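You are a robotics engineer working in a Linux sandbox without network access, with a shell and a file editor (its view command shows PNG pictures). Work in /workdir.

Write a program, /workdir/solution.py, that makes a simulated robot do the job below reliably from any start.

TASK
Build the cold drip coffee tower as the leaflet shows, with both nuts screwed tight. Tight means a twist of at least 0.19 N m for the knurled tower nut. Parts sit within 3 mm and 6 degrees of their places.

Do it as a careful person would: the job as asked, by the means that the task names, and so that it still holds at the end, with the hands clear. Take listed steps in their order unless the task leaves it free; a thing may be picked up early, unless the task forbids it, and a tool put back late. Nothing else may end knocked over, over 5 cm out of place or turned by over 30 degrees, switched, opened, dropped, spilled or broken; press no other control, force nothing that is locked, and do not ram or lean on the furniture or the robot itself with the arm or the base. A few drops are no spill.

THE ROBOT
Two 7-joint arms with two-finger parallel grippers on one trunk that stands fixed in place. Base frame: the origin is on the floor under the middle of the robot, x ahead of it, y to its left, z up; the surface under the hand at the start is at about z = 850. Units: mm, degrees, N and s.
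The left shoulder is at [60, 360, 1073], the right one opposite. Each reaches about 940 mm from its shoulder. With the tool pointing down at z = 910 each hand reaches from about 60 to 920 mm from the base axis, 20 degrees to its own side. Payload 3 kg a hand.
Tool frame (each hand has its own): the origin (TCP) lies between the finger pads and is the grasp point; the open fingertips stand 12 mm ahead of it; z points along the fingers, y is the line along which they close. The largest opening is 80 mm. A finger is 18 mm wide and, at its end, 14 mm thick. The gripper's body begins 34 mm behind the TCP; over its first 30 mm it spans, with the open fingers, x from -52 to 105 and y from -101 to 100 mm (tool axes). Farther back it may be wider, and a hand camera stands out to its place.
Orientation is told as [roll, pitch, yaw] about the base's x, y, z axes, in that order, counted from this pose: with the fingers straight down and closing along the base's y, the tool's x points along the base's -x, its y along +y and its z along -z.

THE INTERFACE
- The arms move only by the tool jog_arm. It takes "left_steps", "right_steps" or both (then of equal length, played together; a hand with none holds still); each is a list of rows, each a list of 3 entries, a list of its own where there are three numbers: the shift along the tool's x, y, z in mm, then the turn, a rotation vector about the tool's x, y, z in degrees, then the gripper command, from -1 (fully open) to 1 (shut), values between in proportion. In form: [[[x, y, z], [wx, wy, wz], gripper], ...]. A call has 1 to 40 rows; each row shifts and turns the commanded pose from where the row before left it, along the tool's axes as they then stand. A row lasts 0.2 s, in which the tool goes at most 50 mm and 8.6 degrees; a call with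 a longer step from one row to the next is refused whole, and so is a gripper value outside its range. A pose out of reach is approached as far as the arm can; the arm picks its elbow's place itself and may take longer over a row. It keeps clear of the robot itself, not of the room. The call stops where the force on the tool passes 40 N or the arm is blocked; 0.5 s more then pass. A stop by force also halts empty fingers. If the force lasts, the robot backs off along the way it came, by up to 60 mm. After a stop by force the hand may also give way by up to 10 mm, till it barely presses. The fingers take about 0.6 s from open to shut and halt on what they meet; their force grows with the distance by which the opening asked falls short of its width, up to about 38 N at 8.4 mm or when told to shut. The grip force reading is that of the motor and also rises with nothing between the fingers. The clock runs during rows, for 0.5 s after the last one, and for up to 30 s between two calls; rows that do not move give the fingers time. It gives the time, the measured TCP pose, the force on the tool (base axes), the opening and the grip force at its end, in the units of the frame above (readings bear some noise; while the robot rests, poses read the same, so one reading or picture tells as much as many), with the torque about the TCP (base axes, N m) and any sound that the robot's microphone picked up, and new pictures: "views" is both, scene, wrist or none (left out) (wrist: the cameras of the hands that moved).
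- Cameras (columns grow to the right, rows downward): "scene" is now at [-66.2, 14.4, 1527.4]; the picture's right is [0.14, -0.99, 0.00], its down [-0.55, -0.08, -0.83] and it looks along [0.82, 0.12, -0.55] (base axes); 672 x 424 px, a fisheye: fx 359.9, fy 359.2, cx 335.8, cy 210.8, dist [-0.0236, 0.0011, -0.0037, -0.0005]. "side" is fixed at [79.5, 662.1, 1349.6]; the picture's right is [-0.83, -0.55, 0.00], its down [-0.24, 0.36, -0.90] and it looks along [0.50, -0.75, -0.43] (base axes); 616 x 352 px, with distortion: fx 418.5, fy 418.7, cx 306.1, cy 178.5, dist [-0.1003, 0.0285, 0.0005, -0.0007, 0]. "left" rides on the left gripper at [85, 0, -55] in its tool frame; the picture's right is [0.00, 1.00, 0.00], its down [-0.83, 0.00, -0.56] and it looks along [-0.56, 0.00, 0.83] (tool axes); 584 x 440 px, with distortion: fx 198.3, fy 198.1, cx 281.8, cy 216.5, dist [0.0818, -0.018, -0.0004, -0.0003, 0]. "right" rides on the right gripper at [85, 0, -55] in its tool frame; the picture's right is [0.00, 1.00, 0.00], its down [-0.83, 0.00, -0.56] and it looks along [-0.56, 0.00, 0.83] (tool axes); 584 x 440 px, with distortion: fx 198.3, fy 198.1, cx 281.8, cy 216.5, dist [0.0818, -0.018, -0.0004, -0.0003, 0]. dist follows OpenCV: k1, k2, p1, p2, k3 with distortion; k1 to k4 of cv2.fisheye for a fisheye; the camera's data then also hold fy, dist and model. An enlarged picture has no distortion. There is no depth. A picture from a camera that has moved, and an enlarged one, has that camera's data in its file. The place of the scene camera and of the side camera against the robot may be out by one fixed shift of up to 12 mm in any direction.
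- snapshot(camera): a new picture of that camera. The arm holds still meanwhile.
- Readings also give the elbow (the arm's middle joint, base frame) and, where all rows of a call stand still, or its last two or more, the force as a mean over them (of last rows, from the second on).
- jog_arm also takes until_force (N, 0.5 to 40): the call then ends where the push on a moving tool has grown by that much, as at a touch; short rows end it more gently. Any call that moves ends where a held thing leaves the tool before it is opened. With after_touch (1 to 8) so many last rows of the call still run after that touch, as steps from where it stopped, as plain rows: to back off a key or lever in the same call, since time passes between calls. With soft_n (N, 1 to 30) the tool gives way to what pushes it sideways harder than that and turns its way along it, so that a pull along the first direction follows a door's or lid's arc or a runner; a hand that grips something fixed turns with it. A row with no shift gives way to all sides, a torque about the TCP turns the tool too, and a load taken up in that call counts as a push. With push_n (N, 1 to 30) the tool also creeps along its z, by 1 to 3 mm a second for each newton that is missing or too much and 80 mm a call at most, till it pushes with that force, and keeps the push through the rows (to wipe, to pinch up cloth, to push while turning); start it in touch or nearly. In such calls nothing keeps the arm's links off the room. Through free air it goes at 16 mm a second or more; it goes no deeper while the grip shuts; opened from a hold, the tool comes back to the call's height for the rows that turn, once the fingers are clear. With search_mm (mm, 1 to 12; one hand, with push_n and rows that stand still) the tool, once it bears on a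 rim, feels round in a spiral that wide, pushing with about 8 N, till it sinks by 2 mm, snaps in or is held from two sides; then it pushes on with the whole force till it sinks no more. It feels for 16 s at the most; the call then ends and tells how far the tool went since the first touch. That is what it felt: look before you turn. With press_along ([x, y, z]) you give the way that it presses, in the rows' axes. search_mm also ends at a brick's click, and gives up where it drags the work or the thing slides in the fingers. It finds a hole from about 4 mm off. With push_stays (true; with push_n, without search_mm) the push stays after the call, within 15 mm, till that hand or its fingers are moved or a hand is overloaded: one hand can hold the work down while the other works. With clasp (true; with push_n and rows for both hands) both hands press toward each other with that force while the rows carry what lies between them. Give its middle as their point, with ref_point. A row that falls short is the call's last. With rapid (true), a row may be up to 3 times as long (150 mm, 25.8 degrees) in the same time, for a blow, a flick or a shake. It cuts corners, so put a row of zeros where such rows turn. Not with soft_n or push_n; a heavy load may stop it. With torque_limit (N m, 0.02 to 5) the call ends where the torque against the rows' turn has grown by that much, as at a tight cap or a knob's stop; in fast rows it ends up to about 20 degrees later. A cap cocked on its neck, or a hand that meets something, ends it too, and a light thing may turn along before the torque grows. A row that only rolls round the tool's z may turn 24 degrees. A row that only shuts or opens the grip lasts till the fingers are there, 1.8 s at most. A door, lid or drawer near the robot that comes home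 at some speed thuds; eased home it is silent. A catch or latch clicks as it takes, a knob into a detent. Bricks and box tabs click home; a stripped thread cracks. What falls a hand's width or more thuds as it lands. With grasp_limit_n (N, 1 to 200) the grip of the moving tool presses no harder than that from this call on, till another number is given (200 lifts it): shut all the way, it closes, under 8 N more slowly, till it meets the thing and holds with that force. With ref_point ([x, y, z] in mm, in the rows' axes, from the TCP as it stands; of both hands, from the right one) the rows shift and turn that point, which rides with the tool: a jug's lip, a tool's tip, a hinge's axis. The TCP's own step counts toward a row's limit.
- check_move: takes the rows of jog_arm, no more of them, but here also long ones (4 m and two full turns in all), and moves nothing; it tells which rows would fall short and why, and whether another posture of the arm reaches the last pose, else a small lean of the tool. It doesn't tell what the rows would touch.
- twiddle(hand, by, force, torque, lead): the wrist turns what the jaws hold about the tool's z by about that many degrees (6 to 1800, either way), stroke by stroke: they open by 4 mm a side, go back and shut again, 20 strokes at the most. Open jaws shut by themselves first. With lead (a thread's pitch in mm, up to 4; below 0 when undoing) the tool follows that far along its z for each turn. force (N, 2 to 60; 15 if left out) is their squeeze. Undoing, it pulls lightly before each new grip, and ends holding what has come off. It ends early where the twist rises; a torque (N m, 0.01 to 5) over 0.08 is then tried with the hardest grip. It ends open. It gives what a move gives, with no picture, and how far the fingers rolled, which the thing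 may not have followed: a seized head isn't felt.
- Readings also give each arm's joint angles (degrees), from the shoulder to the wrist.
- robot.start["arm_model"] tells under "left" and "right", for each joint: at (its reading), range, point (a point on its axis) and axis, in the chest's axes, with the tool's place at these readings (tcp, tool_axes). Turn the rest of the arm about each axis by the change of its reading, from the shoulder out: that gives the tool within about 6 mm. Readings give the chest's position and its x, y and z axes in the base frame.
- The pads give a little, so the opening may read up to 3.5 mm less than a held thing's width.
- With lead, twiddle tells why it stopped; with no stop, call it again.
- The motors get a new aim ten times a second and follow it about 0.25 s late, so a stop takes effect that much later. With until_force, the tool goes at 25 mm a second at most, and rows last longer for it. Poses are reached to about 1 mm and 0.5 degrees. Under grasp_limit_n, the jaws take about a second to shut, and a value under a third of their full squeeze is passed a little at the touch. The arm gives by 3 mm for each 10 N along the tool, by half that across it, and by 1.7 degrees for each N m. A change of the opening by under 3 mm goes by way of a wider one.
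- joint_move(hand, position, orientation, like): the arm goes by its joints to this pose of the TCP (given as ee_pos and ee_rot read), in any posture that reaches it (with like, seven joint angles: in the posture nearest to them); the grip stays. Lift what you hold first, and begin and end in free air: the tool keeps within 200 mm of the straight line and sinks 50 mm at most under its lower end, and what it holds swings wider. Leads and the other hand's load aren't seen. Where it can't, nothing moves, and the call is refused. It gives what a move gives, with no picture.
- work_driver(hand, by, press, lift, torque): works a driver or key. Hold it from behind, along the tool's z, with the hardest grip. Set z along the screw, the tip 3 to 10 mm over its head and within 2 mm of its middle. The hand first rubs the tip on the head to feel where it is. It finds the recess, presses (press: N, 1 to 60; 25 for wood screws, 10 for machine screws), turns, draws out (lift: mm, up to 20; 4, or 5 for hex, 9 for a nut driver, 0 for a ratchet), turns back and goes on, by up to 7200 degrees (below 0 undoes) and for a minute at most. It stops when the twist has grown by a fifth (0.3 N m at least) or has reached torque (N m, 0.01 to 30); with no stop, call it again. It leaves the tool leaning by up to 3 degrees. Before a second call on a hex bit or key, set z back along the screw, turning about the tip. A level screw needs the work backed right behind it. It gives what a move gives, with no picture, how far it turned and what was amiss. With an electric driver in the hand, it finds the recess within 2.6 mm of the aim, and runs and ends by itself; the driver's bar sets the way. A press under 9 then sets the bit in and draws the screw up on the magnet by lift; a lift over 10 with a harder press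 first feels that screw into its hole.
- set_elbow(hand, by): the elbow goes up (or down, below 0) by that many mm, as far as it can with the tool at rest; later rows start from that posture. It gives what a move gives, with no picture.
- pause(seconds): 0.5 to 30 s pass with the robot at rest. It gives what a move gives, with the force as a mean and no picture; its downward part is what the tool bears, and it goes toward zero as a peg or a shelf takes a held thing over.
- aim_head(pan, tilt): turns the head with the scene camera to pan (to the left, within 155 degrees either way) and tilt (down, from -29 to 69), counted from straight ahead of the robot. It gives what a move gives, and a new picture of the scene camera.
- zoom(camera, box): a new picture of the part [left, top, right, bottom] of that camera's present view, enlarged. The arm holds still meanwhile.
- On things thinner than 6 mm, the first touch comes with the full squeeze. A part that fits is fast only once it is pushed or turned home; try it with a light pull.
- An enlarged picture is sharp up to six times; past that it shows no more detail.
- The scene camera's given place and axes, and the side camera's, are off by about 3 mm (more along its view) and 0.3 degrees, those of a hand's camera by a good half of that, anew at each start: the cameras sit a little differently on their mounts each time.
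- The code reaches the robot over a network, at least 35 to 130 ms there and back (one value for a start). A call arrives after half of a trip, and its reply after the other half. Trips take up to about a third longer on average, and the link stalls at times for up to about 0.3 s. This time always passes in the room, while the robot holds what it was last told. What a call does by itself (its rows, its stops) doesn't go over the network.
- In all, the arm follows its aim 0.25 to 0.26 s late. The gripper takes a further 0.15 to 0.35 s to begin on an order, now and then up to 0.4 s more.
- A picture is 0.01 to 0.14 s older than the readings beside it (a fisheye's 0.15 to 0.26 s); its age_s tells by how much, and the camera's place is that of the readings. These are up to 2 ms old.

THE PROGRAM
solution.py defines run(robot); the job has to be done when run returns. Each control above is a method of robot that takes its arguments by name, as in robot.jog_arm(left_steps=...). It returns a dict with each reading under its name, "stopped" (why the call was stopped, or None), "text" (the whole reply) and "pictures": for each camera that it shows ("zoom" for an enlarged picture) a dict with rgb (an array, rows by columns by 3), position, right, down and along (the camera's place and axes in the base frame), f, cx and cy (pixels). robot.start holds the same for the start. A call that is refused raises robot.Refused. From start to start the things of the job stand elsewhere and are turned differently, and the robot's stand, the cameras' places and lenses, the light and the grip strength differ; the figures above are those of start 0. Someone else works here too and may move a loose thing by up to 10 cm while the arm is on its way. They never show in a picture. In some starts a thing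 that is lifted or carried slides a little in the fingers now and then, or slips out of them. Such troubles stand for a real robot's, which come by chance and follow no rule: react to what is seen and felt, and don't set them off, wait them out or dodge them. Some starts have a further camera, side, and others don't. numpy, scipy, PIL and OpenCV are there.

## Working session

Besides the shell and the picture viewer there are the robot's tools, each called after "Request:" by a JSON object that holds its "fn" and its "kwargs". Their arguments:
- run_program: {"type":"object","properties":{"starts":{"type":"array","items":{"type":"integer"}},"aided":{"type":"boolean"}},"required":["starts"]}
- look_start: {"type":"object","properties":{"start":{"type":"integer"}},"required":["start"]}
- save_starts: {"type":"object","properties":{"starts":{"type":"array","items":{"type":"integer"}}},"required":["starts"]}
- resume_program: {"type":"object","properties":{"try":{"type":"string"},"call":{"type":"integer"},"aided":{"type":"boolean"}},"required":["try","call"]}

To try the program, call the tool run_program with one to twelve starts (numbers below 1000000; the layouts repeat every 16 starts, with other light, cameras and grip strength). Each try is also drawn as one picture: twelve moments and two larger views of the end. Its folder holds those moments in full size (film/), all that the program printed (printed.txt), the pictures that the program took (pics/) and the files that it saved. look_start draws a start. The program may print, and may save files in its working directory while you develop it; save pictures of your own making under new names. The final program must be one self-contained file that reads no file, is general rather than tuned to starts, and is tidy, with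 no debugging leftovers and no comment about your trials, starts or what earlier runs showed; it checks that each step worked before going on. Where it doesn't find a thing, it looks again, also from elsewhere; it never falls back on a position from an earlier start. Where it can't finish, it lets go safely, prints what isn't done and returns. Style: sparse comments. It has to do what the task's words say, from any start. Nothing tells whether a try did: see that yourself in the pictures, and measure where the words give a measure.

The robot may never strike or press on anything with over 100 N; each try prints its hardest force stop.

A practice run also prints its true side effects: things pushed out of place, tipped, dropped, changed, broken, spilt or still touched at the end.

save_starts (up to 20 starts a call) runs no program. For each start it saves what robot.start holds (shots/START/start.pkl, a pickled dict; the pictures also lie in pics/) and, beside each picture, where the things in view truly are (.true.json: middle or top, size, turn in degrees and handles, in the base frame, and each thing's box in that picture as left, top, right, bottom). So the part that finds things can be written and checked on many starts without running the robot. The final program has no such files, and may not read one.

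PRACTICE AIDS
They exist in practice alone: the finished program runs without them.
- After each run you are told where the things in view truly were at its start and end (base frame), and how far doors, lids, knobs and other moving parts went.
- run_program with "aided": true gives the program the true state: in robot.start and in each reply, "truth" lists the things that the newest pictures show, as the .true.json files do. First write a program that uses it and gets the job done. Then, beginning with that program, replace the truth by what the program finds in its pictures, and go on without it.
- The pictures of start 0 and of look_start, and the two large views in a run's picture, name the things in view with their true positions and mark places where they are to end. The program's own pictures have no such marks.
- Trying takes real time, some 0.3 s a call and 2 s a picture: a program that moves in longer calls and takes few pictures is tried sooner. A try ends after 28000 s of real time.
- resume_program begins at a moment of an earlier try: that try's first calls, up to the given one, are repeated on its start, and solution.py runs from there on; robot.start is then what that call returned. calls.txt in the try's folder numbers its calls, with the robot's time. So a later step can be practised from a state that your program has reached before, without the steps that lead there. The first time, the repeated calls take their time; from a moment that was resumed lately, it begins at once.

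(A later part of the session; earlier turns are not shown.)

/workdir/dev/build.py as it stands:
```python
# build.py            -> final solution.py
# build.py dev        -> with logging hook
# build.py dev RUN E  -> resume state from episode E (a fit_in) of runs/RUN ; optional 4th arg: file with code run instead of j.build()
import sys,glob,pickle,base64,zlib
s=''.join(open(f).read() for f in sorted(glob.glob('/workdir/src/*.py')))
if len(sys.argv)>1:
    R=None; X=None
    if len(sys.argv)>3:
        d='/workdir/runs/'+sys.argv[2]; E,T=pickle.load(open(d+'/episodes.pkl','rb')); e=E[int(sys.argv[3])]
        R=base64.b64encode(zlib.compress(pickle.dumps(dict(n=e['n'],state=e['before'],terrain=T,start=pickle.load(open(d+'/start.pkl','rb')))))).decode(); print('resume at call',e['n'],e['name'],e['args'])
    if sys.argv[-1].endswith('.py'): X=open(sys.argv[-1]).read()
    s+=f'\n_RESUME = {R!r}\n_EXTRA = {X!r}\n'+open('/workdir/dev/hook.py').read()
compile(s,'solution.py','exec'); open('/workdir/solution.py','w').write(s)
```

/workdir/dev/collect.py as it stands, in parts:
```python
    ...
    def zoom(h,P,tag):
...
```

```bash
cd /workdir; r=041_start616; n=$(grep -m1 "valve slipped" runs/$r/log.txt | awk '{print $1}'); W=200 dev/lg $r | sed -n '/13 .valve/,/bung/p' | grep -v -E "refit_tower True|TEXT|refit_hold|observe True" | head -24;  W=230 dev/lg $r $((n-5)) $n; grep -l "valve slipped" runs/*/printed.txt; ls runs/043_start1608 runs/043_start1608/film; awk '$2>1000 && $2<1400' runs/043_start1608/calls.txt | awk '{printf "%s:%s:%s ", $1,int($2),substr($4,1,2)}' | cut -c1-3500
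```

```text
 655 1120.2 > fit_in E201 ('step' 13 'valve')
 655 1120.2 < choose_grip left part [477.8 -169.3 885.3] lean 129.8 yaw -22.4 grasp [-2.9 0.7 13.] lean 90.0 yaw 166.8 tool [466.3 -172.1 879.2] lean 138.0 yaw 17.6 q [39. 21. 23. 118. -76. 42. -49.]
 670 1156.1 > fit_in E210 ('step' 13 'valve')
 670 1156.1 < choose_grip right part [571.8 -153.1 866.3] lean 66.1 yaw 31.7 grasp [-1.5 -0. 50.6] lean 150.0 yaw -178.1 tool [617.5 -152.1 888.1] lean 142.4 yaw -162.5 q [-10. 54. 40. 63. -11. 103. 1
 677 1171.8 > fit_in E215 ('step' 13 'valve')
 677 1171.8 < choose_grip right part [576.4 -157.6 875.9] lean 89.9 yaw 90.4 grasp [-7.8 3.8 49.5] lean 120.0 yaw 154.0 tool [625.8 -157. 884.7] lean 150.1 yaw -179.3 q [-9. 49. 39. 70. -16. 97. 28.]
 684 1186.1 ! fit_in Trouble('the valve slipped out of the fingers')
 693 1194.2 < search_near 
 693 1194.2 > fit_in E222 ('step' 13 'valve')
 693 1194.2 < choose_grip right part [614.6 -157.9 895.1] lean 132.5 yaw 143.3 grasp [-2.3 1.7 31.] lean 70.0 yaw 143.4 tool [639.2 -155.2 876.3] lean 157.1 yaw 7.6 q [-18. 56. 60. 74. -39. 97. -148.]
 708 1249.9 > fit_in E231 ('step' 13 'valve')
 708 1249.9 < choose_grip left part [613.3 -154.6 860.6] lean 52.6 yaw -135.9 grasp [-0.7 0.3 50.9] lean 165.0 yaw 157.7 tool [573.7 -149.3 892.1] lean 141.8 yaw 10.6 q [29. 24. 20. 112. -71. 28. -69.
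 754 1282.3 < search_all 
 754 1282.3 > fit_in E239 ('step' 13 'valve')
 754 1282.3 < choose_grip left part [612.5 -154.6 858.7] lean 51.6 yaw -157.5 grasp [-0.8 0.1 50.9] lean 165.0 yaw 171.5 tool [573.6 -160.8 890.9] lean 143.4 yaw 9.1 q [33. 31. 25. 100. -63. 51. -77.]
 794 1358.3 < inspect True [-0.5 0.8 220.1] lean 0.0 yaw 0.8 
 794 1358.3 > fit_in E253 ('step' 14 'bung')
 679 1174.0 fit valve 1.08
 679 1174.0 fit valve 0.68
 679 1174.0 < observe True d[-0.07 -0.63 0.96] r[-0.24 2.29 0.11] [576.3 -158.2 876.9] lean 92.1 yaw 95.2 
 680 1178.5 . jog_a r 12 {'uf': 4} [645.1 -157.5 914.0] [-0.2 31.8 0.5] F [1.1 0.1 0.8] T [0.01 -0.02 -0.02] w 30.8 
 681 1178.5 fit valve 1.08
 681 1178.5 fit valve 0.66
 681 1178.5 < observe True d[0.55 0.3 -0.2] r[0.99 -2.05 -0.06] [576.9 -157.9 876.7] lean 90.1 yaw 90.9 
 682 1182.5 . jog_a r 10 {'uf': 4} [626.3 -157.4 884.6] [0.7 30.0 1.1] F [-0.4 1.0 0.1] T [0.01 0.02 0.0] w 30.8 
 683 1183.6 . jog_a r 1 [626.3 -157.4 884.6] [0.7 30.0 1.1] F [0.5 0.1 0.9] T [-0.03 -0.03 0.01] w 15.3 
 683 1183.6 < pick True
 684 1186.1 . jog_a r 8 [627.6 -156.5 1001.6] [0.8 29.8 1.1] F [0.2 -0.4 0.4] T [-0.01 0.03 0.07] w 0.0 stopped in row 8 (right hand): the held thing left the tool; the commanded pose is now the measured one 
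 684 1186.1 ! fit_in Trouble('the valve slipped out of the fingers')
 684 1186.1 > recover E220 ('step' 13 'valve')
runs/027_start63/printed.txt
runs/041_start616/printed.txt
runs/043_start1608/printed.txt
runs/043_start1608:
calls.txt
film
film.png
pics
printed.txt
solution.py

runs/043_start1608/film:
00_0s.png
01_44s.png
02_110s.png
03_193s.png
04_276s.png
05_389s.png
06_536s.png
07_788s.png
08_1076s.png
09_1349s.png
10_1602s.png
11_1819s.png
652:1000:jo 653:1001:jo 654:1001:jo 655:1003:jo 656:1005:jo 657:1006:jo 658:1008:jo 659:1009:jo 660:1009:zo 661:1010:jo 662:1011:jo 663:1012:jo 664:1013:jo 665:1075:tw 666:1076:jo 667:1078:jo 668:1080:jo 669:1081:jo 670:1081:zo 671:1082:jo 672:1083:jo 673:1133:tw 674:1134:jo 675:1135:jo 676:1138:jo 677:1139:jo 678:1139:zo 679:1140:jo 680:1140:jo 681:1214:tw 682:1215:jo 683:1216:jo 684:1218:jo 685:1219:jo 686:1219:zo 687:1220:jo 688:1221:jo 689:1223:jo 690:1223:jo 691:1225:jo 692:1226:jo 693:1227:jo 694:1228:jo 695:1229:jo 696:1232:jo 697:1234:jo 698:1234:zo 699:1238:jo 700:1238:zo 701:1241:jo 702:1242:jo 703:1243:jo 704:1245:jo 705:1246:jo 706:1249:jo 707:1249:zo 708:1252:jo 709:1252:zo 710:1255:jo 711:1255:zo 712:1271:jo 713:1271:zo 714:1271:zo 715:1271:zo 716:1271:zo 717:1274:jo 718:1274:zo 719:1274:zo 720:1274:zo 721:1274:zo 722:1274:zo 723:1274:zo 724:1277:jo 725:1277:zo 726:1277:zo 727:1277:zo 728:1277:zo 729:1277:zo 730:1277:zo 731:1280:jo 732:1282:jo 733:1282:zo 734:1282:zo 735:1282:zo 736:1282:zo 737:1284:jo 738:1284:zo 739:1285:zo 740:1285:zo 741:1285:zo 742:1285:zo 743:1285:zo 744:1288:jo 745:1288:zo 746:1288:zo 747:1288:zo 748:1288:zo 749:1288:zo 750:1288:zo 751:1319:jo 752:1319:zo 753:1320:zo 754:1320:zo 755:1320:zo 756:1320:zo 757:1321:jo 758:1323:jo 759:1324:zo 760:1324:zo 761:1324:zo 762:1324:zo 763:1324:zo 764:1326:jo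 765:1328:jo 766:1328:zo 767:1328:zo 768:1328:zo 769:1328:zo 770:1328:zo 771:1333:jo 772:1335:jo 773:1338:jo 774:1340:jo 775:1340:zo 776:1342:jo 777:1344:jo 778:1344:zo 779:1347:jo 780:1347:zo 781:1349:jo 782:1351:jo 783:1351:zo 784:1382:jo 785:1382:zo 786:1382:zo 787:1382:zo 788:1382:zo 789:1385:jo 790:1385:zo 791:1385:zo 792:1385:zo 793:1386:zo 794:1386:zo 795:1386:zo 796:1388:jo 797:1389:zo 798:1389:zo 799:1389:zo 800:1389:zo 801:1392:jo 802:1393:jo 803:1393:zo 804:1393:zo 805:1393:zo 806:1393:zo 807:1396:jo 808:1396:zo 809:1396:zo 810:1397:zo 811:1397:zo 812:1397:zo 813:1397:zo 814:1399:jo 815:1399:zo 
```

View /workdir/runs/043_start1608/film.png

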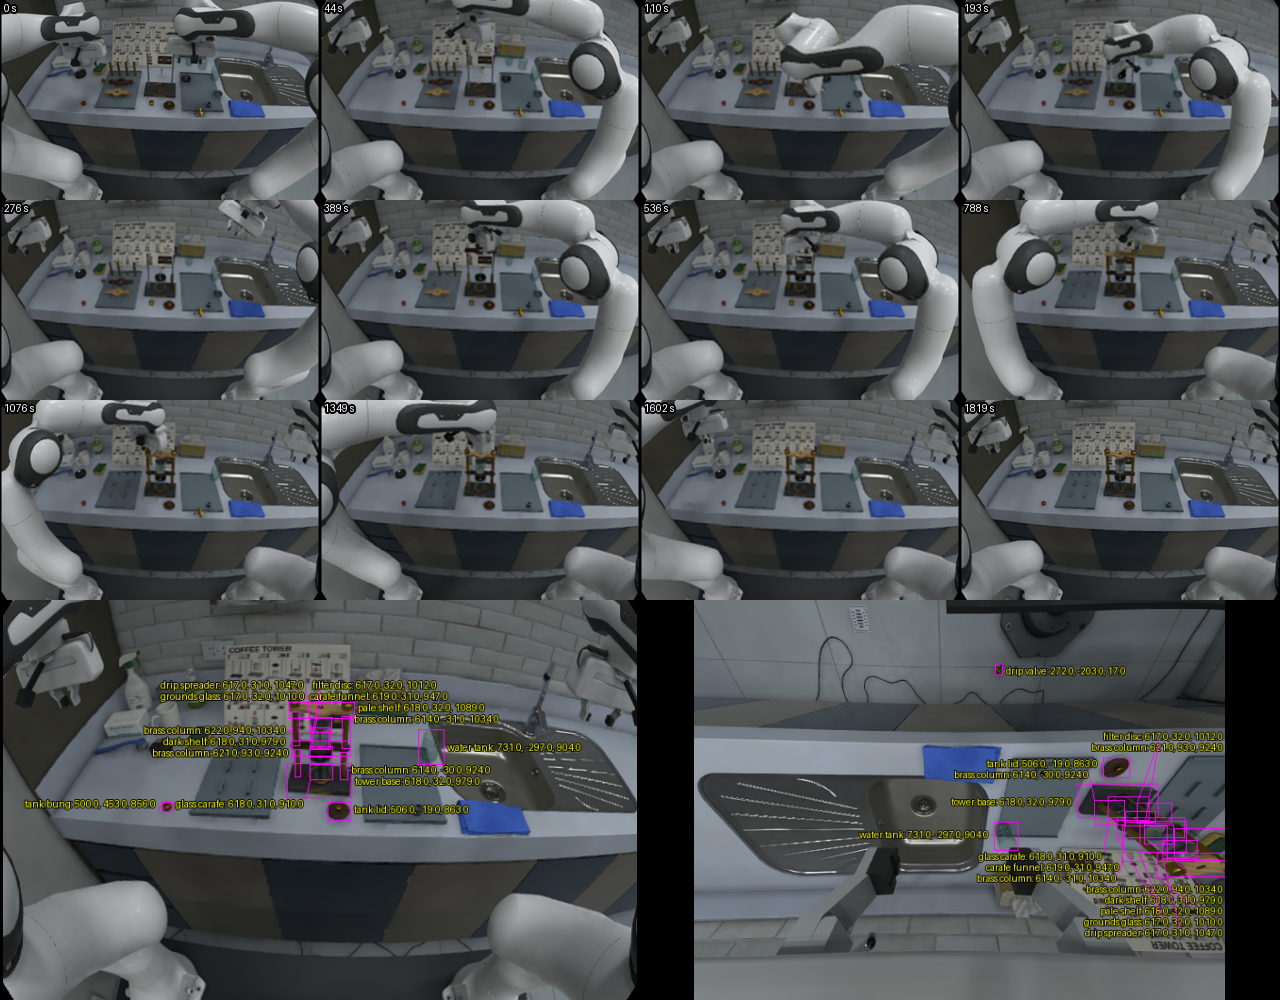

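```bash
cd /workdir; sed -n 695,712p runs/043_start1608/calls.txt | tr '\n' ';'; ls runs/043_start1608/pics | wc -l; ls runs/043_start1608/pics | grep png | sed -n '150,200p' | tr '\n' ' '; W=200 dev/lg 041_start616 660 668; W=200 dev/lg 042_start123464 606 614; grep -h -B1 "slipped out" runs/0[34]*/log.txt | grep "left the tool" | sed -E 's/ +/ /g' | awk '{print $4,$6, $(NF-20),$(NF-19),$(NF-18),$(NF-17),$(NF-16)}' | sort | uniq -c
```

```text
695 1229.7 s jog_arm;696 1232.9 s joint_move;697 1234.6 s joint_move;698 1234.7 s zoom;699 1238.0 s jog_arm;700 1238.1 s zoom;701 1241.5 s jog_arm;702 1242.2 s joint_move;703 1243.4 s jog_arm;704 1245.9 s jog_arm;705 1246.9 s jog_arm;706 1249.2 s joint_move;707 1249.3 s zoom;708 1252.2 s joint_move;709 1252.2 s zoom;710 1255.7 s joint_move;711 1255.7 s zoom;712 1271.0 s joint_move;958
129_zoom.png 135_zoom.png 137_zoom.png 144_zoom.png 145_zoom.png 149_zoom.png 150_zoom.png 160_zoom.png 161_zoom.png 168_zoom.png 170_zoom.png 179_zoom.png 180_zoom.png 183_zoom.png 184_zoom.png 185_zoom.png 211_zoom.png 212_zoom.png 220_zoom.png 222_zoom.png 228_zoom.png 229_zoom.png 232_zoom.png 233_zoom.png 234_zoom.png 259_zoom.png 260_zoom.png 265_zoom.png 267_zoom.png 274_zoom.png 280_zoom.png 284_zoom.png 286_zoom.png 288_zoom.png 293_zoom.png 295_zoom.png 301_zoom.png 302_zoom.png 305_zoom.png 306_zoom.png 339_zoom.png 340_zoom.png 343_zoom.png 345_zoom.png 347_zoom.png 350_zoom.png 352_zoom.png 359_zoom.png 360_zoom.png 363_zoom.png 364_zoom.png  660 1130.4 . jog_a l 12 {'uf': 4} [440.1 -170.7 905.1] [13.8 41.6 -161.9] F [-0.7 0.8 -0.1] T [0.0 -0.02 0.0] w 28.3 
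 661 1130.4 fit valve 1.17
 661 1130.4 fit valve 0.78
 661 1130.4 < observe True d[-0.13 0.11 -0.07] r[-0.55 -0.36 -0.4] [476.5 -169. 885.8] lean 131.7 yaw -20.0 
 662 1134.1 . jog_a l 10 {'uf': 4} [464.8 -171.3 879.5] [14.5 41.7 -161.9] F [-0.1 -0.5 0.4] T [0.05 -0.01 -0.01] w 28.3 
 663 1135.2 . jog_a l 1 [464.9 -171.5 879.6] [14.5 41.6 -161.9] F [0.4 0.4 0.3] T [0.0 0.02 0.01] w 13.5 
 663 1135.2 < pick True
 664 1137.6 . jog_a l 9 [466.3 -172.9 1005.9] [14.4 41.6 -161.9] F [0.4 -0.7 -1.5] T [0.01 0.01 -0.02] w 13.5 
 664 1137.6 > carry E206 ('step' 13 'valve')
 665 1143.3 . joint l 0 [582.6 -151.7 1262.3] [0.0 -24.3 1.6] F [0.1 -0.7 -1.2] T [0.04 0.03 0.0] w 13.4 
 666 1145.4 . joint l 0 [582.7 -151.9 993.9] [0.0 -24.2 1.8] F [0.3 -0.2 -0.9] T [0.02 0.01 0.0] w 13.4 
 667 1145.4 < refit_hold d[-0.09 -0.07 -0.6] r[-0.03 0.18 0.06] 
 667 1145.4 < carry 
 667 1145.4 > put_down E208 left 
 668 1152.8 . jog_a l 17 {'uf': 3} [582.4 -152.7 874.1] [0.0 -24.2 1.8] F [-0.7 0.5 0.2] T [-0.02 -0.02 -0.02] w 13.4 stopped in row 14 (left hand): the force on the tool changed by as much as was ask
 606 1074.8 fit valve 1.20
 606 1074.8 fit valve 0.83
 606 1074.8 < observe True d[-0.52 0.37 1.84] r[-0.75 -0.6 -0.4] [476.6 -170.4 886.6] lean 131.7 yaw -21.0 
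 607 1078.2 . jog_a r 10 {'uf': 4} [466.5 -173.2 880.5] [14.8 41.5 -162.5] F [-0.3 -0.1 -0.6] T [-0.01 -0.02 0.01] w 28.3 
 608 1079.4 . jog_a r 1 [466.5 -173.2 880.5] [14.8 41.5 -162.5] F [0.0 -0.2 0.2] T [0.01 0.0 -0.02] w 12.8 
 608 1079.4 < pick True
 609 1081.8 . jog_a r 9 [466.1 -172.1 1003.9] [15.1 41.9 -162.2] F [0.5 0.5 -1.5] T [0.0 0.01 -0.01] w 12.8 
 609 1081.8 > carry E209 ('step' 13 'valve')
 610 1083.5 . joint r 0 [602.4 -151.6 1008.3] [0.0 40.7 -178.0] F [0.5 0.4 -0.5] T [-0.01 -0.03 0.02] w 12.8 
 611 1083.5 < refit_hold d[-0.08 0.08 -0.16] r[0.11 -0.31 -0.01] 
 611 1083.5 < carry 
 611 1083.5 > put_down E211 right 
 612 1090.6 . jog_a r 17 {'uf': 3} [602.0 -151.8 888.7] [0.1 40.7 -177.9] F [-0.4 0.3 -1.0] T [-0.02 -0.04 -0.01] w 12.8 stopped in row 13 (right hand): the force on the tool changed by as much as was
 613 1092.2 . jog_a r 1 [602.0 -151.8 888.7] [0.1 40.7 -177.9] F [0.0 0.4 -1.0] T [0.04 -0.01 0.02] w 32.9 
 614 1094.4 . jog_a r 8 [601.1 -151.1 1008.4] [0.0 40.6 -177.9] F [0.0 -0.2 -0.3] T [0.0 -0.01 -0.01] w 32.9 
 614 1094.4 < put_down 
 614 1094.4 < fit_in 
 614 1094.4 > recover E212 ('step' 13 'valve')
 614 1094.4 < recover 
 614 1094.4 > fit_in E213 ('step' 13 'valve')
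 614 1094.4 > choose_grip E214 ('step' 13 'valve')
 614 1094.4 < choose_grip right part [612.4 -151.5 894.7] lean 130.6 yaw -17.5 grasp [-2.9 0.7 13.] lean 90.0 yaw 166.9 tool [600.5 -151.9 888.6] lean 139.4 yaw 2.1 q [5. 4. 13. 139. -101. 11. -67.]
 614 1094.4 > pick E215 
      9 jog_a 8 0.0 stopped in row 8
      2 jog_a 8 0.1 stopped in row 8
      2 jog_a 9 0.0 stopped in row 9
      1 jog_a 9 0.1 stopped in row 9
      1 joint 0 -0.03, 0.03] w 0.0 stopped
      1 joint 0 0.02, 0.03] w 0.1 stopped
      1 joint 0 0.03, 0.0] w 0.1 stopped
```

Request:
{"fn": "run_program", "kwargs": {"starts": [1600,1601,1604,1605,1606]}}

```text
start 1600: the program ran to its end; ended at 1144 s after 695 calls; force stops 0; side effects: none; picture: runs/044_start1600/film.png
truly, at the start (base frame, mm): tower base middle [513.0, -92.0, 979.0], turned 20.0 degrees; glass carafe middle [765.0, -240.0, 886.0], turned 10.0 degrees; carafe funnel middle [687.0, -112.0, 858.0], turned -34.0 degrees; brass column middle [695.0, 240.0, 908.0], turned -90.0 degrees; brass column middle [695.0, 190.0, 908.0], turned -90.0 degrees; brass column middle [695.0, 140.0, 908.0], turned -90.0 degrees; brass column middle [695.0, 90.0, 908.0], turned -90.0 degrees; dark shelf middle [615.0, 165.0, 873.0], turned -90.0 degrees; pale shelf middle [525.0, 165.0, 873.0], turned -90.0 degrees; grounds glass middle [574.0, -308.0, 894.0], turned -14.0 degrees; filter disc middle [682.0, -437.0, 874.0], turned -88.0 degrees; drip spreader middle [820.0, -105.0, 858.0], turned -83.0 degrees; drip valve middle [485.0, -253.0, 882.0], turned -180.0 degrees; tank bung middle [465.0, 235.0, 864.0], turned 109.0 degrees; water tank middle [610.0, -224.0, 904.0], turned -45.0 degrees; tank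 lid middle [566.0, -413.0, 870.0], turned -123.0 degrees
truly, at the end (base frame, mm): tower base middle [513.0, -92.0, 979.0], turned 20.0 degrees; glass carafe middle [513.0, -92.0, 910.0], turned 29.0 degrees; carafe funnel middle [513.0, -92.0, 947.0], turned 166.0 degrees; brass column middle [571.0, -71.0, 1034.0], turned -116.0 degrees; brass column middle [454.0, -112.0, 1034.0], turned -131.0 degrees; brass column middle [454.0, -112.0, 924.0], turned -71.0 degrees; brass column middle [571.0, -70.0, 924.0], turned -41.0 degrees; dark shelf middle [512.0, -92.0, 979.0], turned -160.0 degrees; pale shelf middle [513.0, -91.0, 1089.0], turned -160.0 degrees; grounds glass middle [512.0, -92.0, 1010.0], turned 21.0 degrees; filter disc middle [511.0, -92.0, 1012.0], turned -53.0 degrees; drip spreader middle [512.0, -92.0, 1047.0], turned -79.0 degrees; drip valve middle [515.0, -99.0, 1094.0], turned 20.0 degrees; tank bung middle [513.0, -91.0, 1110.0], turned 85.0 degrees; water tank middle [513.0, -91.0, 1150.0], turned -25.0 degrees; tank lid middle [512.0, -91.0, 1202.0], turned -27.0 degrees

start 1601: the program ran to its end; ended at 1220 s after 723 calls; force stops 0; side effects: none; picture: runs/044_start1601/film.png
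truly, at the start (base frame, mm): tower base middle [627.0, 26.0, 979.0], turned 4.0 degrees; glass carafe middle [747.0, -223.0, 886.0], turned -150.0 degrees; carafe funnel middle [418.0, -57.0, 858.0], turned 19.0 degrees; brass column middle [645.0, 290.0, 908.0], turned -90.0 degrees; brass column middle [645.0, 240.0, 908.0], turned -90.0 degrees; brass column middle [645.0, 190.0, 908.0], turned -90.0 degrees; brass column middle [645.0, 140.0, 908.0], turned -90.0 degrees; dark shelf middle [565.0, 215.0, 873.0], turned -90.0 degrees; pale shelf middle [475.0, 215.0, 873.0], turned -90.0 degrees; grounds glass middle [473.0, -324.0, 894.0], turned -167.0 degrees; filter disc middle [740.0, -99.0, 874.0], turned -155.0 degrees; drip spreader middle [418.0, 38.0, 858.0], turned 6.0 degrees; drip valve middle [398.0, -189.0, 882.0], turned 39.0 degrees; tank bung middle [568.0, 359.0, 856.0], turned 97.0 degrees; water tank middle [639.0, -85.0, 896.0], turned 61.0 degrees; tank lid middle [648.0, -361.0, 870.0], turned -145.0 degrees
truly, at the end (base frame, mm): tower base middle [628.0, 26.0, 979.0], turned 4.0 degrees; glass carafe middle [628.0, 26.0, 910.0], turned -131.0 degrees; carafe funnel middle [628.0, 25.0, 947.0], turned 68.0 degrees; brass column middle [690.0, 31.0, 924.0], turned -101.0 degrees; brass column middle [566.0, 21.0, 924.0], turned -116.0 degrees; brass column middle [690.0, 31.0, 1034.0], turned -71.0 degrees; brass column middle [566.0, 21.0, 1034.0], turned -106.0 degrees; dark shelf middle [628.0, 26.0, 979.0], turned -176.0 degrees; pale shelf middle [628.0, 26.0, 1089.0], turned -176.0 degrees; grounds glass middle [628.0, 26.0, 1010.0], turned -132.0 degrees; filter disc middle [628.0, 27.0, 1012.0], turned -153.0 degrees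; drip spreader middle [629.0, 27.0, 1047.0], turned 10.0 degrees; drip valve middle [628.0, 18.0, 1094.0], turned 4.0 degrees; tank bung middle [628.0, 26.0, 1110.0], turned 71.0 degrees; water tank middle [628.0, 26.0, 1150.0], turned 65.0 degrees; tank lid middle [628.0, 27.0, 1202.0], turned -93.0 degrees

start 1604: the program ran to its end; ended at 1238 s after 770 calls; force stops 0; side effects: none; picture: runs/044_start1604/film.png
truly, at the start (base frame, mm): tower base middle [513.0, 20.0, 979.0], turned 99.0 degrees; glass carafe middle [678.0, 102.0, 886.0], turned 89.0 degrees; carafe funnel middle [355.0, -8.0, 858.0], turned -153.0 degrees; brass column middle [645.0, 340.0, 908.0], turned -90.0 degrees; brass column middle [645.0, 290.0, 908.0], turned -90.0 degrees; brass column middle [645.0, 240.0, 908.0], turned -90.0 degrees; brass column middle [645.0, 190.0, 908.0], turned -90.0 degrees; dark shelf middle [565.0, 265.0, 873.0], turned -90.0 degrees; pale shelf middle [475.0, 265.0, 873.0], turned -90.0 degrees; grounds glass middle [448.0, -186.0, 894.0], turned -155.0 degrees; filter disc middle [402.0, -284.0, 882.0], turned 119.0 degrees; drip spreader middle [699.0, -21.0, 858.0], turned -159.0 degrees; drip valve middle [398.0, -99.0, 882.0], turned 90.0 degrees; tank bung middle [458.0, 477.0, 856.0], turned 147.0 degrees; water tank middle [768.0, -210.0, 896.0], turned 63.0 degrees; tank lid middle [640.0, -330.0, 864.0], turned 12.0 degrees
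truly, at the end (base frame, mm): tower base middle [512.0, 20.0, 979.0], turned 99.0 degrees; glass carafe middle [512.0, 20.0, 910.0], turned 54.0 degrees; carafe funnel middle [513.0, 19.0, 947.0], turned -153.0 degrees; brass column middle [503.0, 80.0, 924.0], turned 175.0 degrees; brass column middle [523.0, -42.0, 924.0], turned -171.0 degrees; brass column middle [503.0, 81.0, 1034.0], turned -112.0 degrees; brass column middle [522.0, -42.0, 1034.0], turned -127.0 degrees; dark shelf middle [512.0, 20.0, 979.0], turned -81.0 degrees; pale shelf middle [512.0, 19.0, 1089.0], turned -81.0 degrees; grounds glass middle [512.0, 20.0, 1010.0], turned -116.0 degrees; filter disc middle [512.0, 19.0, 1012.0], turned 173.0 degrees; drip spreader middle [513.0, 20.0, 1047.0], turned -75.0 degrees; drip valve middle [520.0, 21.0, 1094.0], turned 100.0 degrees; tank bung middle [512.0, 19.0, 1110.0], turned 96.0 degrees; water tank middle [513.0, 19.0, 1150.0], turned 87.0 degrees; tank lid middle [512.0, 20.0, 1202.0], turned 51.0 degrees
the pale shelf slipped out of the fingers; trying again
the lid slipped out of the fingers; trying again

start 1605: the program ran to its end; ended at 1188 s after 711 calls; force stops 0; side effects: none; picture: runs/044_start1605/film.png
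truly, at the start (base frame, mm): tower base middle [494.0, -106.0, 979.0], turned -89.0 degrees; glass carafe middle [705.0, -363.0, 886.0], turned 102.0 degrees; carafe funnel middle [637.0, -61.0, 858.0], turned 5.0 degrees; brass column middle [589.0, 191.0, 908.0], turned -90.0 degrees; brass column middle [589.0, 141.0, 908.0], turned -90.0 degrees; brass column middle [589.0, 91.0, 908.0], turned -90.0 degrees; brass column middle [589.0, 41.0, 908.0], turned -90.0 degrees; dark shelf middle [509.0, 116.0, 873.0], turned -90.0 degrees; pale shelf middle [419.0, 116.0, 873.0], turned -90.0 degrees; grounds glass middle [502.0, -363.0, 894.0], turned -90.0 degrees; filter disc middle [689.0, -224.0, 874.0], turned -174.0 degrees; drip spreader middle [306.0, -161.0, 858.0], turned 31.0 degrees; drip valve middle [326.0, -281.0, 872.0], turned 140.0 degrees; tank bung middle [386.0, -125.0, 856.0], turned -172.0 degrees; water tank middle [550.0, -478.0, 896.0], turned 67.0 degrees; tank lid middle [363.0, -438.0, 871.0], turned 42.0 degrees
truly, at the end (base frame, mm): tower base middle [494.0, -107.0, 979.0], turned -90.0 degrees; glass carafe middle [494.0, -107.0, 910.0], turned 147.0 degrees; carafe funnel middle [494.0, -107.0, 947.0], turned -101.0 degrees; brass column middle [494.0, -44.0, 1034.0], turned -119.0 degrees; brass column middle [495.0, -169.0, 1034.0], turned -105.0 degrees; brass column middle [494.0, -44.0, 924.0], turned -47.0 degrees; brass column middle [494.0, -168.0, 924.0], turned -91.0 degrees; dark shelf middle [494.0, -107.0, 979.0], turned -89.0 degrees; pale shelf middle [494.0, -107.0, 1089.0], turned -90.0 degrees; grounds glass middle [494.0, -108.0, 1010.0], turned -104.0 degrees; filter disc middle [494.0, -108.0, 1012.0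], turned -128.0 degrees; drip spreader middle [495.0, -108.0, 1047.0], turned 92.0 degrees; drip valve middle [487.0, -106.0, 1094.0], turned -91.0 degrees; tank bung middle [494.0, -106.0, 1110.0], turned -170.0 degrees; water tank middle [494.0, -106.0, 1150.0], turned 98.0 degrees; tank lid middle [494.0, -105.0, 1202.0], turned 132.0 degrees
there is no free way for the left arm; trying again

start 1606: the program ran to its end; ended at 1672 s after 1036 calls; force stops 0; side effects: none; picture: runs/044_start1606/film.png
truly, at the start (base frame, mm): tower base middle [648.0, -10.0, 979.0], turned -178.0 degrees; glass carafe middle [848.0, 114.0, 886.0], turned 85.0 degrees; carafe funnel middle [705.0, -182.0, 866.0], turned -55.0 degrees; brass column middle [743.0, 285.0, 908.0], turned -92.0 degrees; brass column middle [742.0, 235.0, 908.0], turned -92.0 degrees; brass column middle [740.0, 185.0, 908.0], turned -92.0 degrees; brass column middle [738.0, 135.0, 908.0], turned -92.0 degrees; dark shelf middle [661.0, 212.0, 873.0], turned -92.0 degrees; pale shelf middle [571.0, 215.0, 873.0], turned -92.0 degrees; grounds glass middle [704.0, -307.0, 894.0], turned 112.0 degrees; filter disc middle [828.0, -86.0, 874.0], turned -29.0 degrees; drip spreader middle [586.0, -115.0, 862.0], turned 100.0 degrees; drip valve middle [477.0, -329.0, 869.0], turned 80.0 degrees; tank bung middle [482.0, -52.0, 856.0], turned -89.0 degrees; water tank middle [859.0, -315.0, 896.0], turned 45.0 degrees; tank lid middle [588.0, -205.0, 871.0], turned 31.0 degrees
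truly, at the end (base frame, mm): tower base middle [644.0, -28.0, 979.0], turned -165.0 degrees; glass carafe middle [644.0, -29.0, 910.0], turned 100.0 degrees; carafe funnel middle [645.0, -28.0, 947.0], turned -54.0 degrees; brass column middle [584.0, -45.0, 924.0], turned -121.0 degrees; brass column middle [704.0, -12.0, 924.0], turned -94.0 degrees; brass column middle [584.0, -44.0, 1034.0], turned -93.0 degrees; brass column middle [704.0, -12.0, 1034.0], turned -76.0 degrees; dark shelf middle [643.0, -28.0, 979.0], turned -165.0 degrees; pale shelf middle [644.0, -28.0, 1089.0], turned -165.0 degrees; grounds glass middle [644.0, -29.0, 1010.0], turned 143.0 degrees; filter disc middle [644.0, -29.0, 1012.0], turned -43.0 degrees; drip spreader middle [644.0, -29.0, 1047.0], turned 40.0 degrees; drip valve middle [642.0, -22.0, 1094.0], turned -164.0 degrees; tank bung middle [644.0, -29.0, 1110.0], turned -69.0 degrees; water tank middle [645.0, -29.0, 1150.0], turned 75.0 degrees; tank lid middle [645.0, -29.0, 1202.0], turned 46.0 degrees
the nut slipped out of the fingers; trying again
```

View /workdir/runs/044_start1606/film.png

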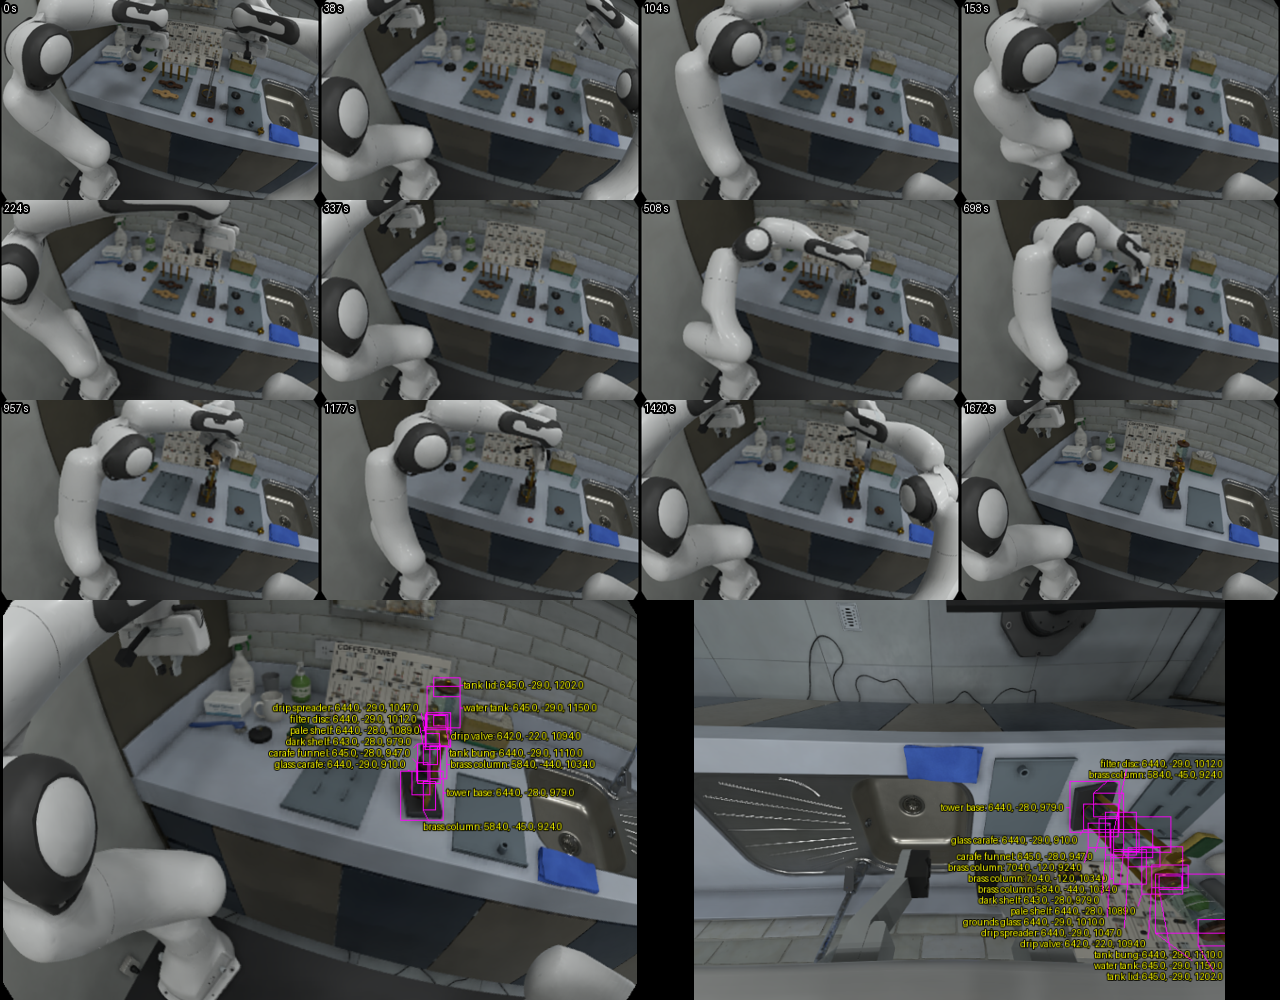

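```bash
cd /workdir; grep twiddle runs/044_start1606/calls.txt | tr '\n' ';'; grep pause runs/044_start1606/calls.txt | awk '{printf "%s:%d ",$1,$2}'; ls runs/044_start1606/film; cat > /tmp/f.py <<'E'
import cv2,glob,numpy as np
ims=[cv2.imread(f) for f in sorted(glob.glob('/workdir/runs/044_start1606/film/*.png'))]
print(ims[0].shape)
E
python3 /tmp/f.py
```

```text
775 1073.7 s twiddle;784 1105.2 s twiddle;792 1176.8 s twiddle;891 1419.8 s twiddle;899 1462.2 s twiddle;907 1521.2 s twiddle;114:171 363:509 399:565 431:618 473:667 515:712 566:770 596:807 628:848 658:883 693:920 728:958 758:992 873:1335 930:1552 961:1590 994:1624 1023:1656 00_0s.png
01_38s.png
02_104s.png
03_153s.png
04_224s.png
05_337s.png
06_508s.png
07_698s.png
08_957s.png
09_1177s.png
10_1420s.png
11_1672s.png
(400, 640, 3)
```

```bash
cd /workdir; sed -n 92,175p runs/044_start1606/calls.txt | awk '{printf "%s:%.0f:%s ", $1,$2,substr($4,1,3)}'; cat > /tmp/f.py <<'E'
import cv2,glob,numpy as np,os
d='/workdir/runs/044_start1606/'
ims=[cv2.resize(cv2.imread(f)[60:260,320:520],(213,213)) for f in sorted(glob.glob(d+'film/*.png'))[1:7]]
rows=[np.hstack(ims)]
ps=sorted((int(os.path.basename(f).split('_')[0]),f) for f in glob.glob(d+'pics/*zoom.png'))
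ps=[p for p in ps if 94<=p[0]<=175][:24]
t=[]
for n,f in ps:
    im=cv2.resize(cv2.imread(f),(213,160)); cv2.putText(im,str(n),(2,12),0,.45,(0,255,255)); t.append(im)
while len(t)%6: t.append(t[0]*0)
rows+=[np.hstack(t[i:i+6]) for i in range(0,len(t),6)]
cv2.imwrite('/workdir/pics/s1606.png',np.clip(np.vstack(rows)*1.3,0,255).astype('B'))
E
python3 /tmp/f.py
```

```text
92:141:zoo 93:144:jog 94:146:jog 95:149:jog 96:151:joi 97:153:joi 98:155:joi 99:155:zoo 100:156:zoo 101:156:joi 102:167:jog 103:167:zoo 104:167:zoo 105:167:zoo 106:168:joi 107:168:zoo 108:168:zoo 109:168:zoo 110:170:joi 111:170:zoo 112:170:zoo 113:170:zoo 114:171:pau 115:172:joi 116:173:joi 117:174:joi 118:175:joi 119:176:joi 120:176:joi 121:178:jog 122:179:jog 123:179:zoo 124:179:zoo 125:182:jog 126:184:joi 127:186:joi 128:186:zoo 129:188:joi 130:191:joi 131:191:zoo 132:195:joi 133:195:zoo 134:201:joi 135:202:zoo 136:203:jog 137:205:joi 138:207:joi 139:209:joi 140:209:zoo 141:211:joi 142:213:joi 143:213:zoo 144:218:joi 145:218:zoo 146:221:joi 147:221:zoo 148:221:zoo 149:221:zoo 150:221:zoo 151:224:joi 152:224:zoo 153:224:zoo 154:224:zoo 155:224:zoo 156:224:zoo 157:224:zoo 158:227:joi 159:227:zoo 160:227:zoo 161:227:zoo 162:227:zoo 163:228:zoo 164:228:zoo 165:230:joi 166:232:joi 167:232:zoo 168:232:zoo 169:232:zoo 170:232:zoo 171:234:joi 172:234:zoo 173:235:zoo 174:235:zoo 175:235:zoo 
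```

View /workdir/pics/s1606.png

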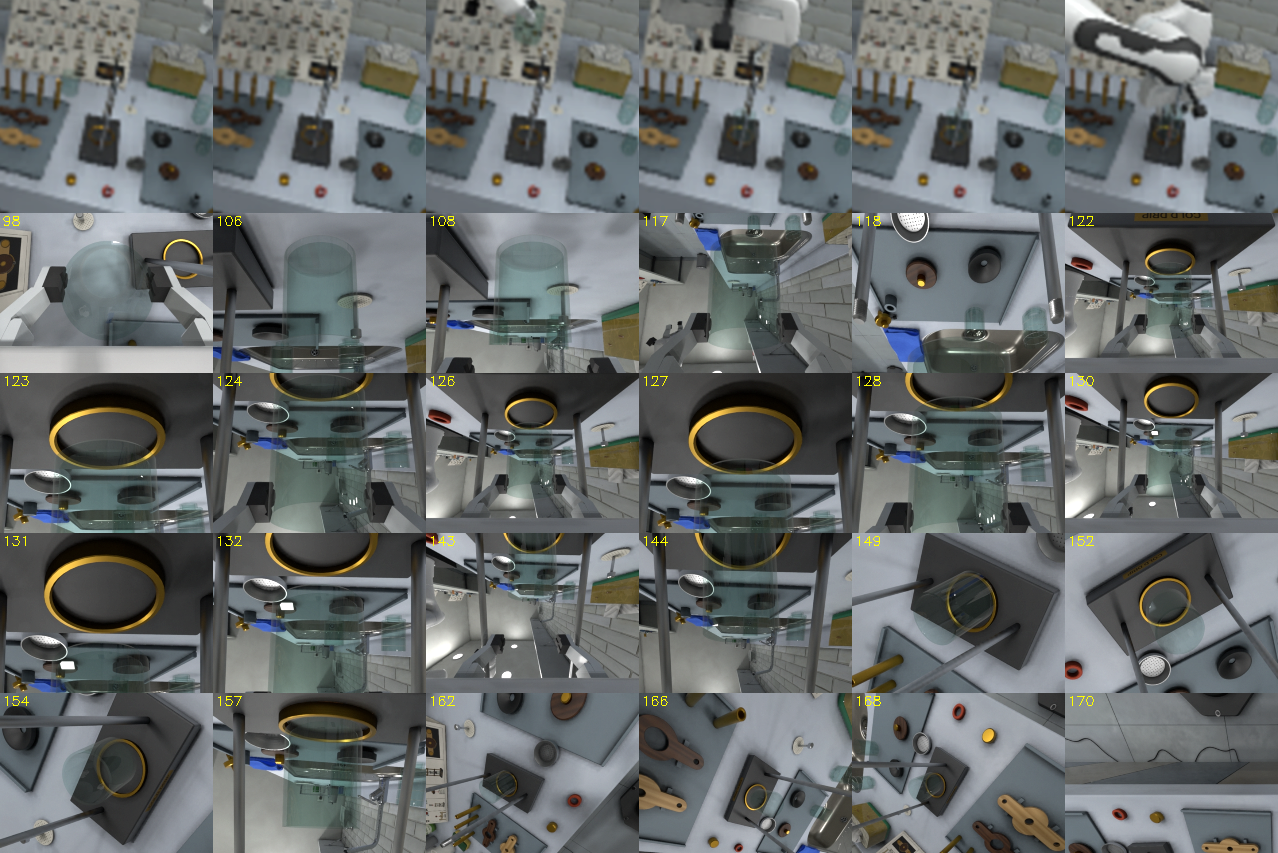

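```bash
cd /workdir; cmp solution.py keep/solution_043.py && cat > solution.py <<'E'
def run(robot):
    r = robot.pause(seconds=0.5)
    print({k: r[k] for k in r if k.startswith('left') or k == 't'})
E
```

```text
(no output)
```

Request:
{"fn": "resume_program", "kwargs": {"try": "044_start1606", "call": 125, "aided": true}}

```text
start 1606: the program ran to its end; ended at 184 s after 1 calls; force stops 0; side effects: none; picture: runs/045_start1606/film.png
truly, at the start (base frame, mm): tower base middle [648.0, -10.0, 979.0], turned -178.0 degrees; glass carafe middle [848.0, 114.0, 886.0], turned 85.0 degrees; carafe funnel middle [705.0, -182.0, 866.0], turned -55.0 degrees; brass column middle [743.0, 285.0, 908.0], turned -92.0 degrees; brass column middle [742.0, 235.0, 908.0], turned -92.0 degrees; brass column middle [740.0, 185.0, 908.0], turned -92.0 degrees; brass column middle [738.0, 135.0, 908.0], turned -92.0 degrees; dark shelf middle [661.0, 212.0, 873.0], turned -92.0 degrees; pale shelf middle [571.0, 215.0, 873.0], turned -92.0 degrees; grounds glass middle [704.0, -307.0, 894.0], turned 112.0 degrees; filter disc middle [828.0, -86.0, 874.0], turned -29.0 degrees; drip spreader middle [586.0, -115.0, 862.0], turned 100.0 degrees; drip valve middle [477.0, -329.0, 869.0], turned 80.0 degrees; tank bung middle [482.0, -52.0, 856.0], turned -89.0 degrees; water tank middle [859.0, -315.0, 896.0], turned 45.0 degrees; tank lid middle [588.0, -205.0, 871.0], turned 31.0 degrees
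truly, at the end (base frame, mm): tower base middle [648.0, -10.0, 979.0], turned -178.0 degrees; glass carafe middle [648.0, -13.0, 915.0], turned 42.0 degrees; carafe funnel middle [705.0, -182.0, 866.0], turned -55.0 degrees; brass column middle [743.0, 285.0, 908.0], turned -92.0 degrees; brass column middle [742.0, 235.0, 908.0], turned -92.0 degrees; brass column middle [740.0, 185.0, 908.0], turned -92.0 degrees; brass column middle [738.0, 135.0, 908.0], turned -92.0 degrees; dark shelf middle [661.0, 212.0, 873.0], turned -92.0 degrees; pale shelf middle [571.0, 215.0, 873.0], turned -92.0 degrees; grounds glass middle [704.0, -307.0, 894.0], turned 112.0 degrees; filter disc middle [828.0, -86.0, 874.0], turned -29.0 degrees; drip spreader middle [586.0, -115.0, 862.0], turned 100.0 degrees; drip valve middle [477.0, -329.0, 869.0], turned 80.0 degrees; tank bung middle [482.0, -52.0, 856.0], turned -89.0 degrees; water tank middle [859.0, -315.0, 896.0], turned 45.0 degrees; tank lid middle [588.0, -205.0, 871.0], turned 31.0 degrees
{'t': 183.4, 'left_ee_pos': [647.3, 2.9, 1204.7], 'left_ee_rot': [-3.2, -63.6, -85.2], 'left_ft_force': [-0.4, -0.3, 0.3], 'left_mean force': [-0.2, 0.16, -0.05], 'left_ft_torque': [-0.01, -0.01, -0.04], 'left_width': 67.6, 'left_grasp_force': 0.0, 'left_joint angles': [-0.5, 11.6, 22.9, 99.9, 66.0, 59.4, -97.8], 'left_elbow': [195.9, 329.7, 1367.1]}
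```

```bash
cd /workdir && cp keep/solution_043.py solution.py && cmp solution.py keep/solution_043.py && wc solution.py && ls && ls runs 2>/dev/null | tail -20
```

```text
  2155  13914 113291 solution.py
data
dev
keep
pics
runs
shots
solution.py
src
start0
042_start706
042_start710
042_start711
042_start713
042_start714
042_start717
042_start777792
042_start90004
043_start1602
043_start1603
043_start1608
043_start1609
043_start1611
043_start1614
044_start1600
044_start1601
044_start1604
044_start1605
044_start1606
045_start1606
```

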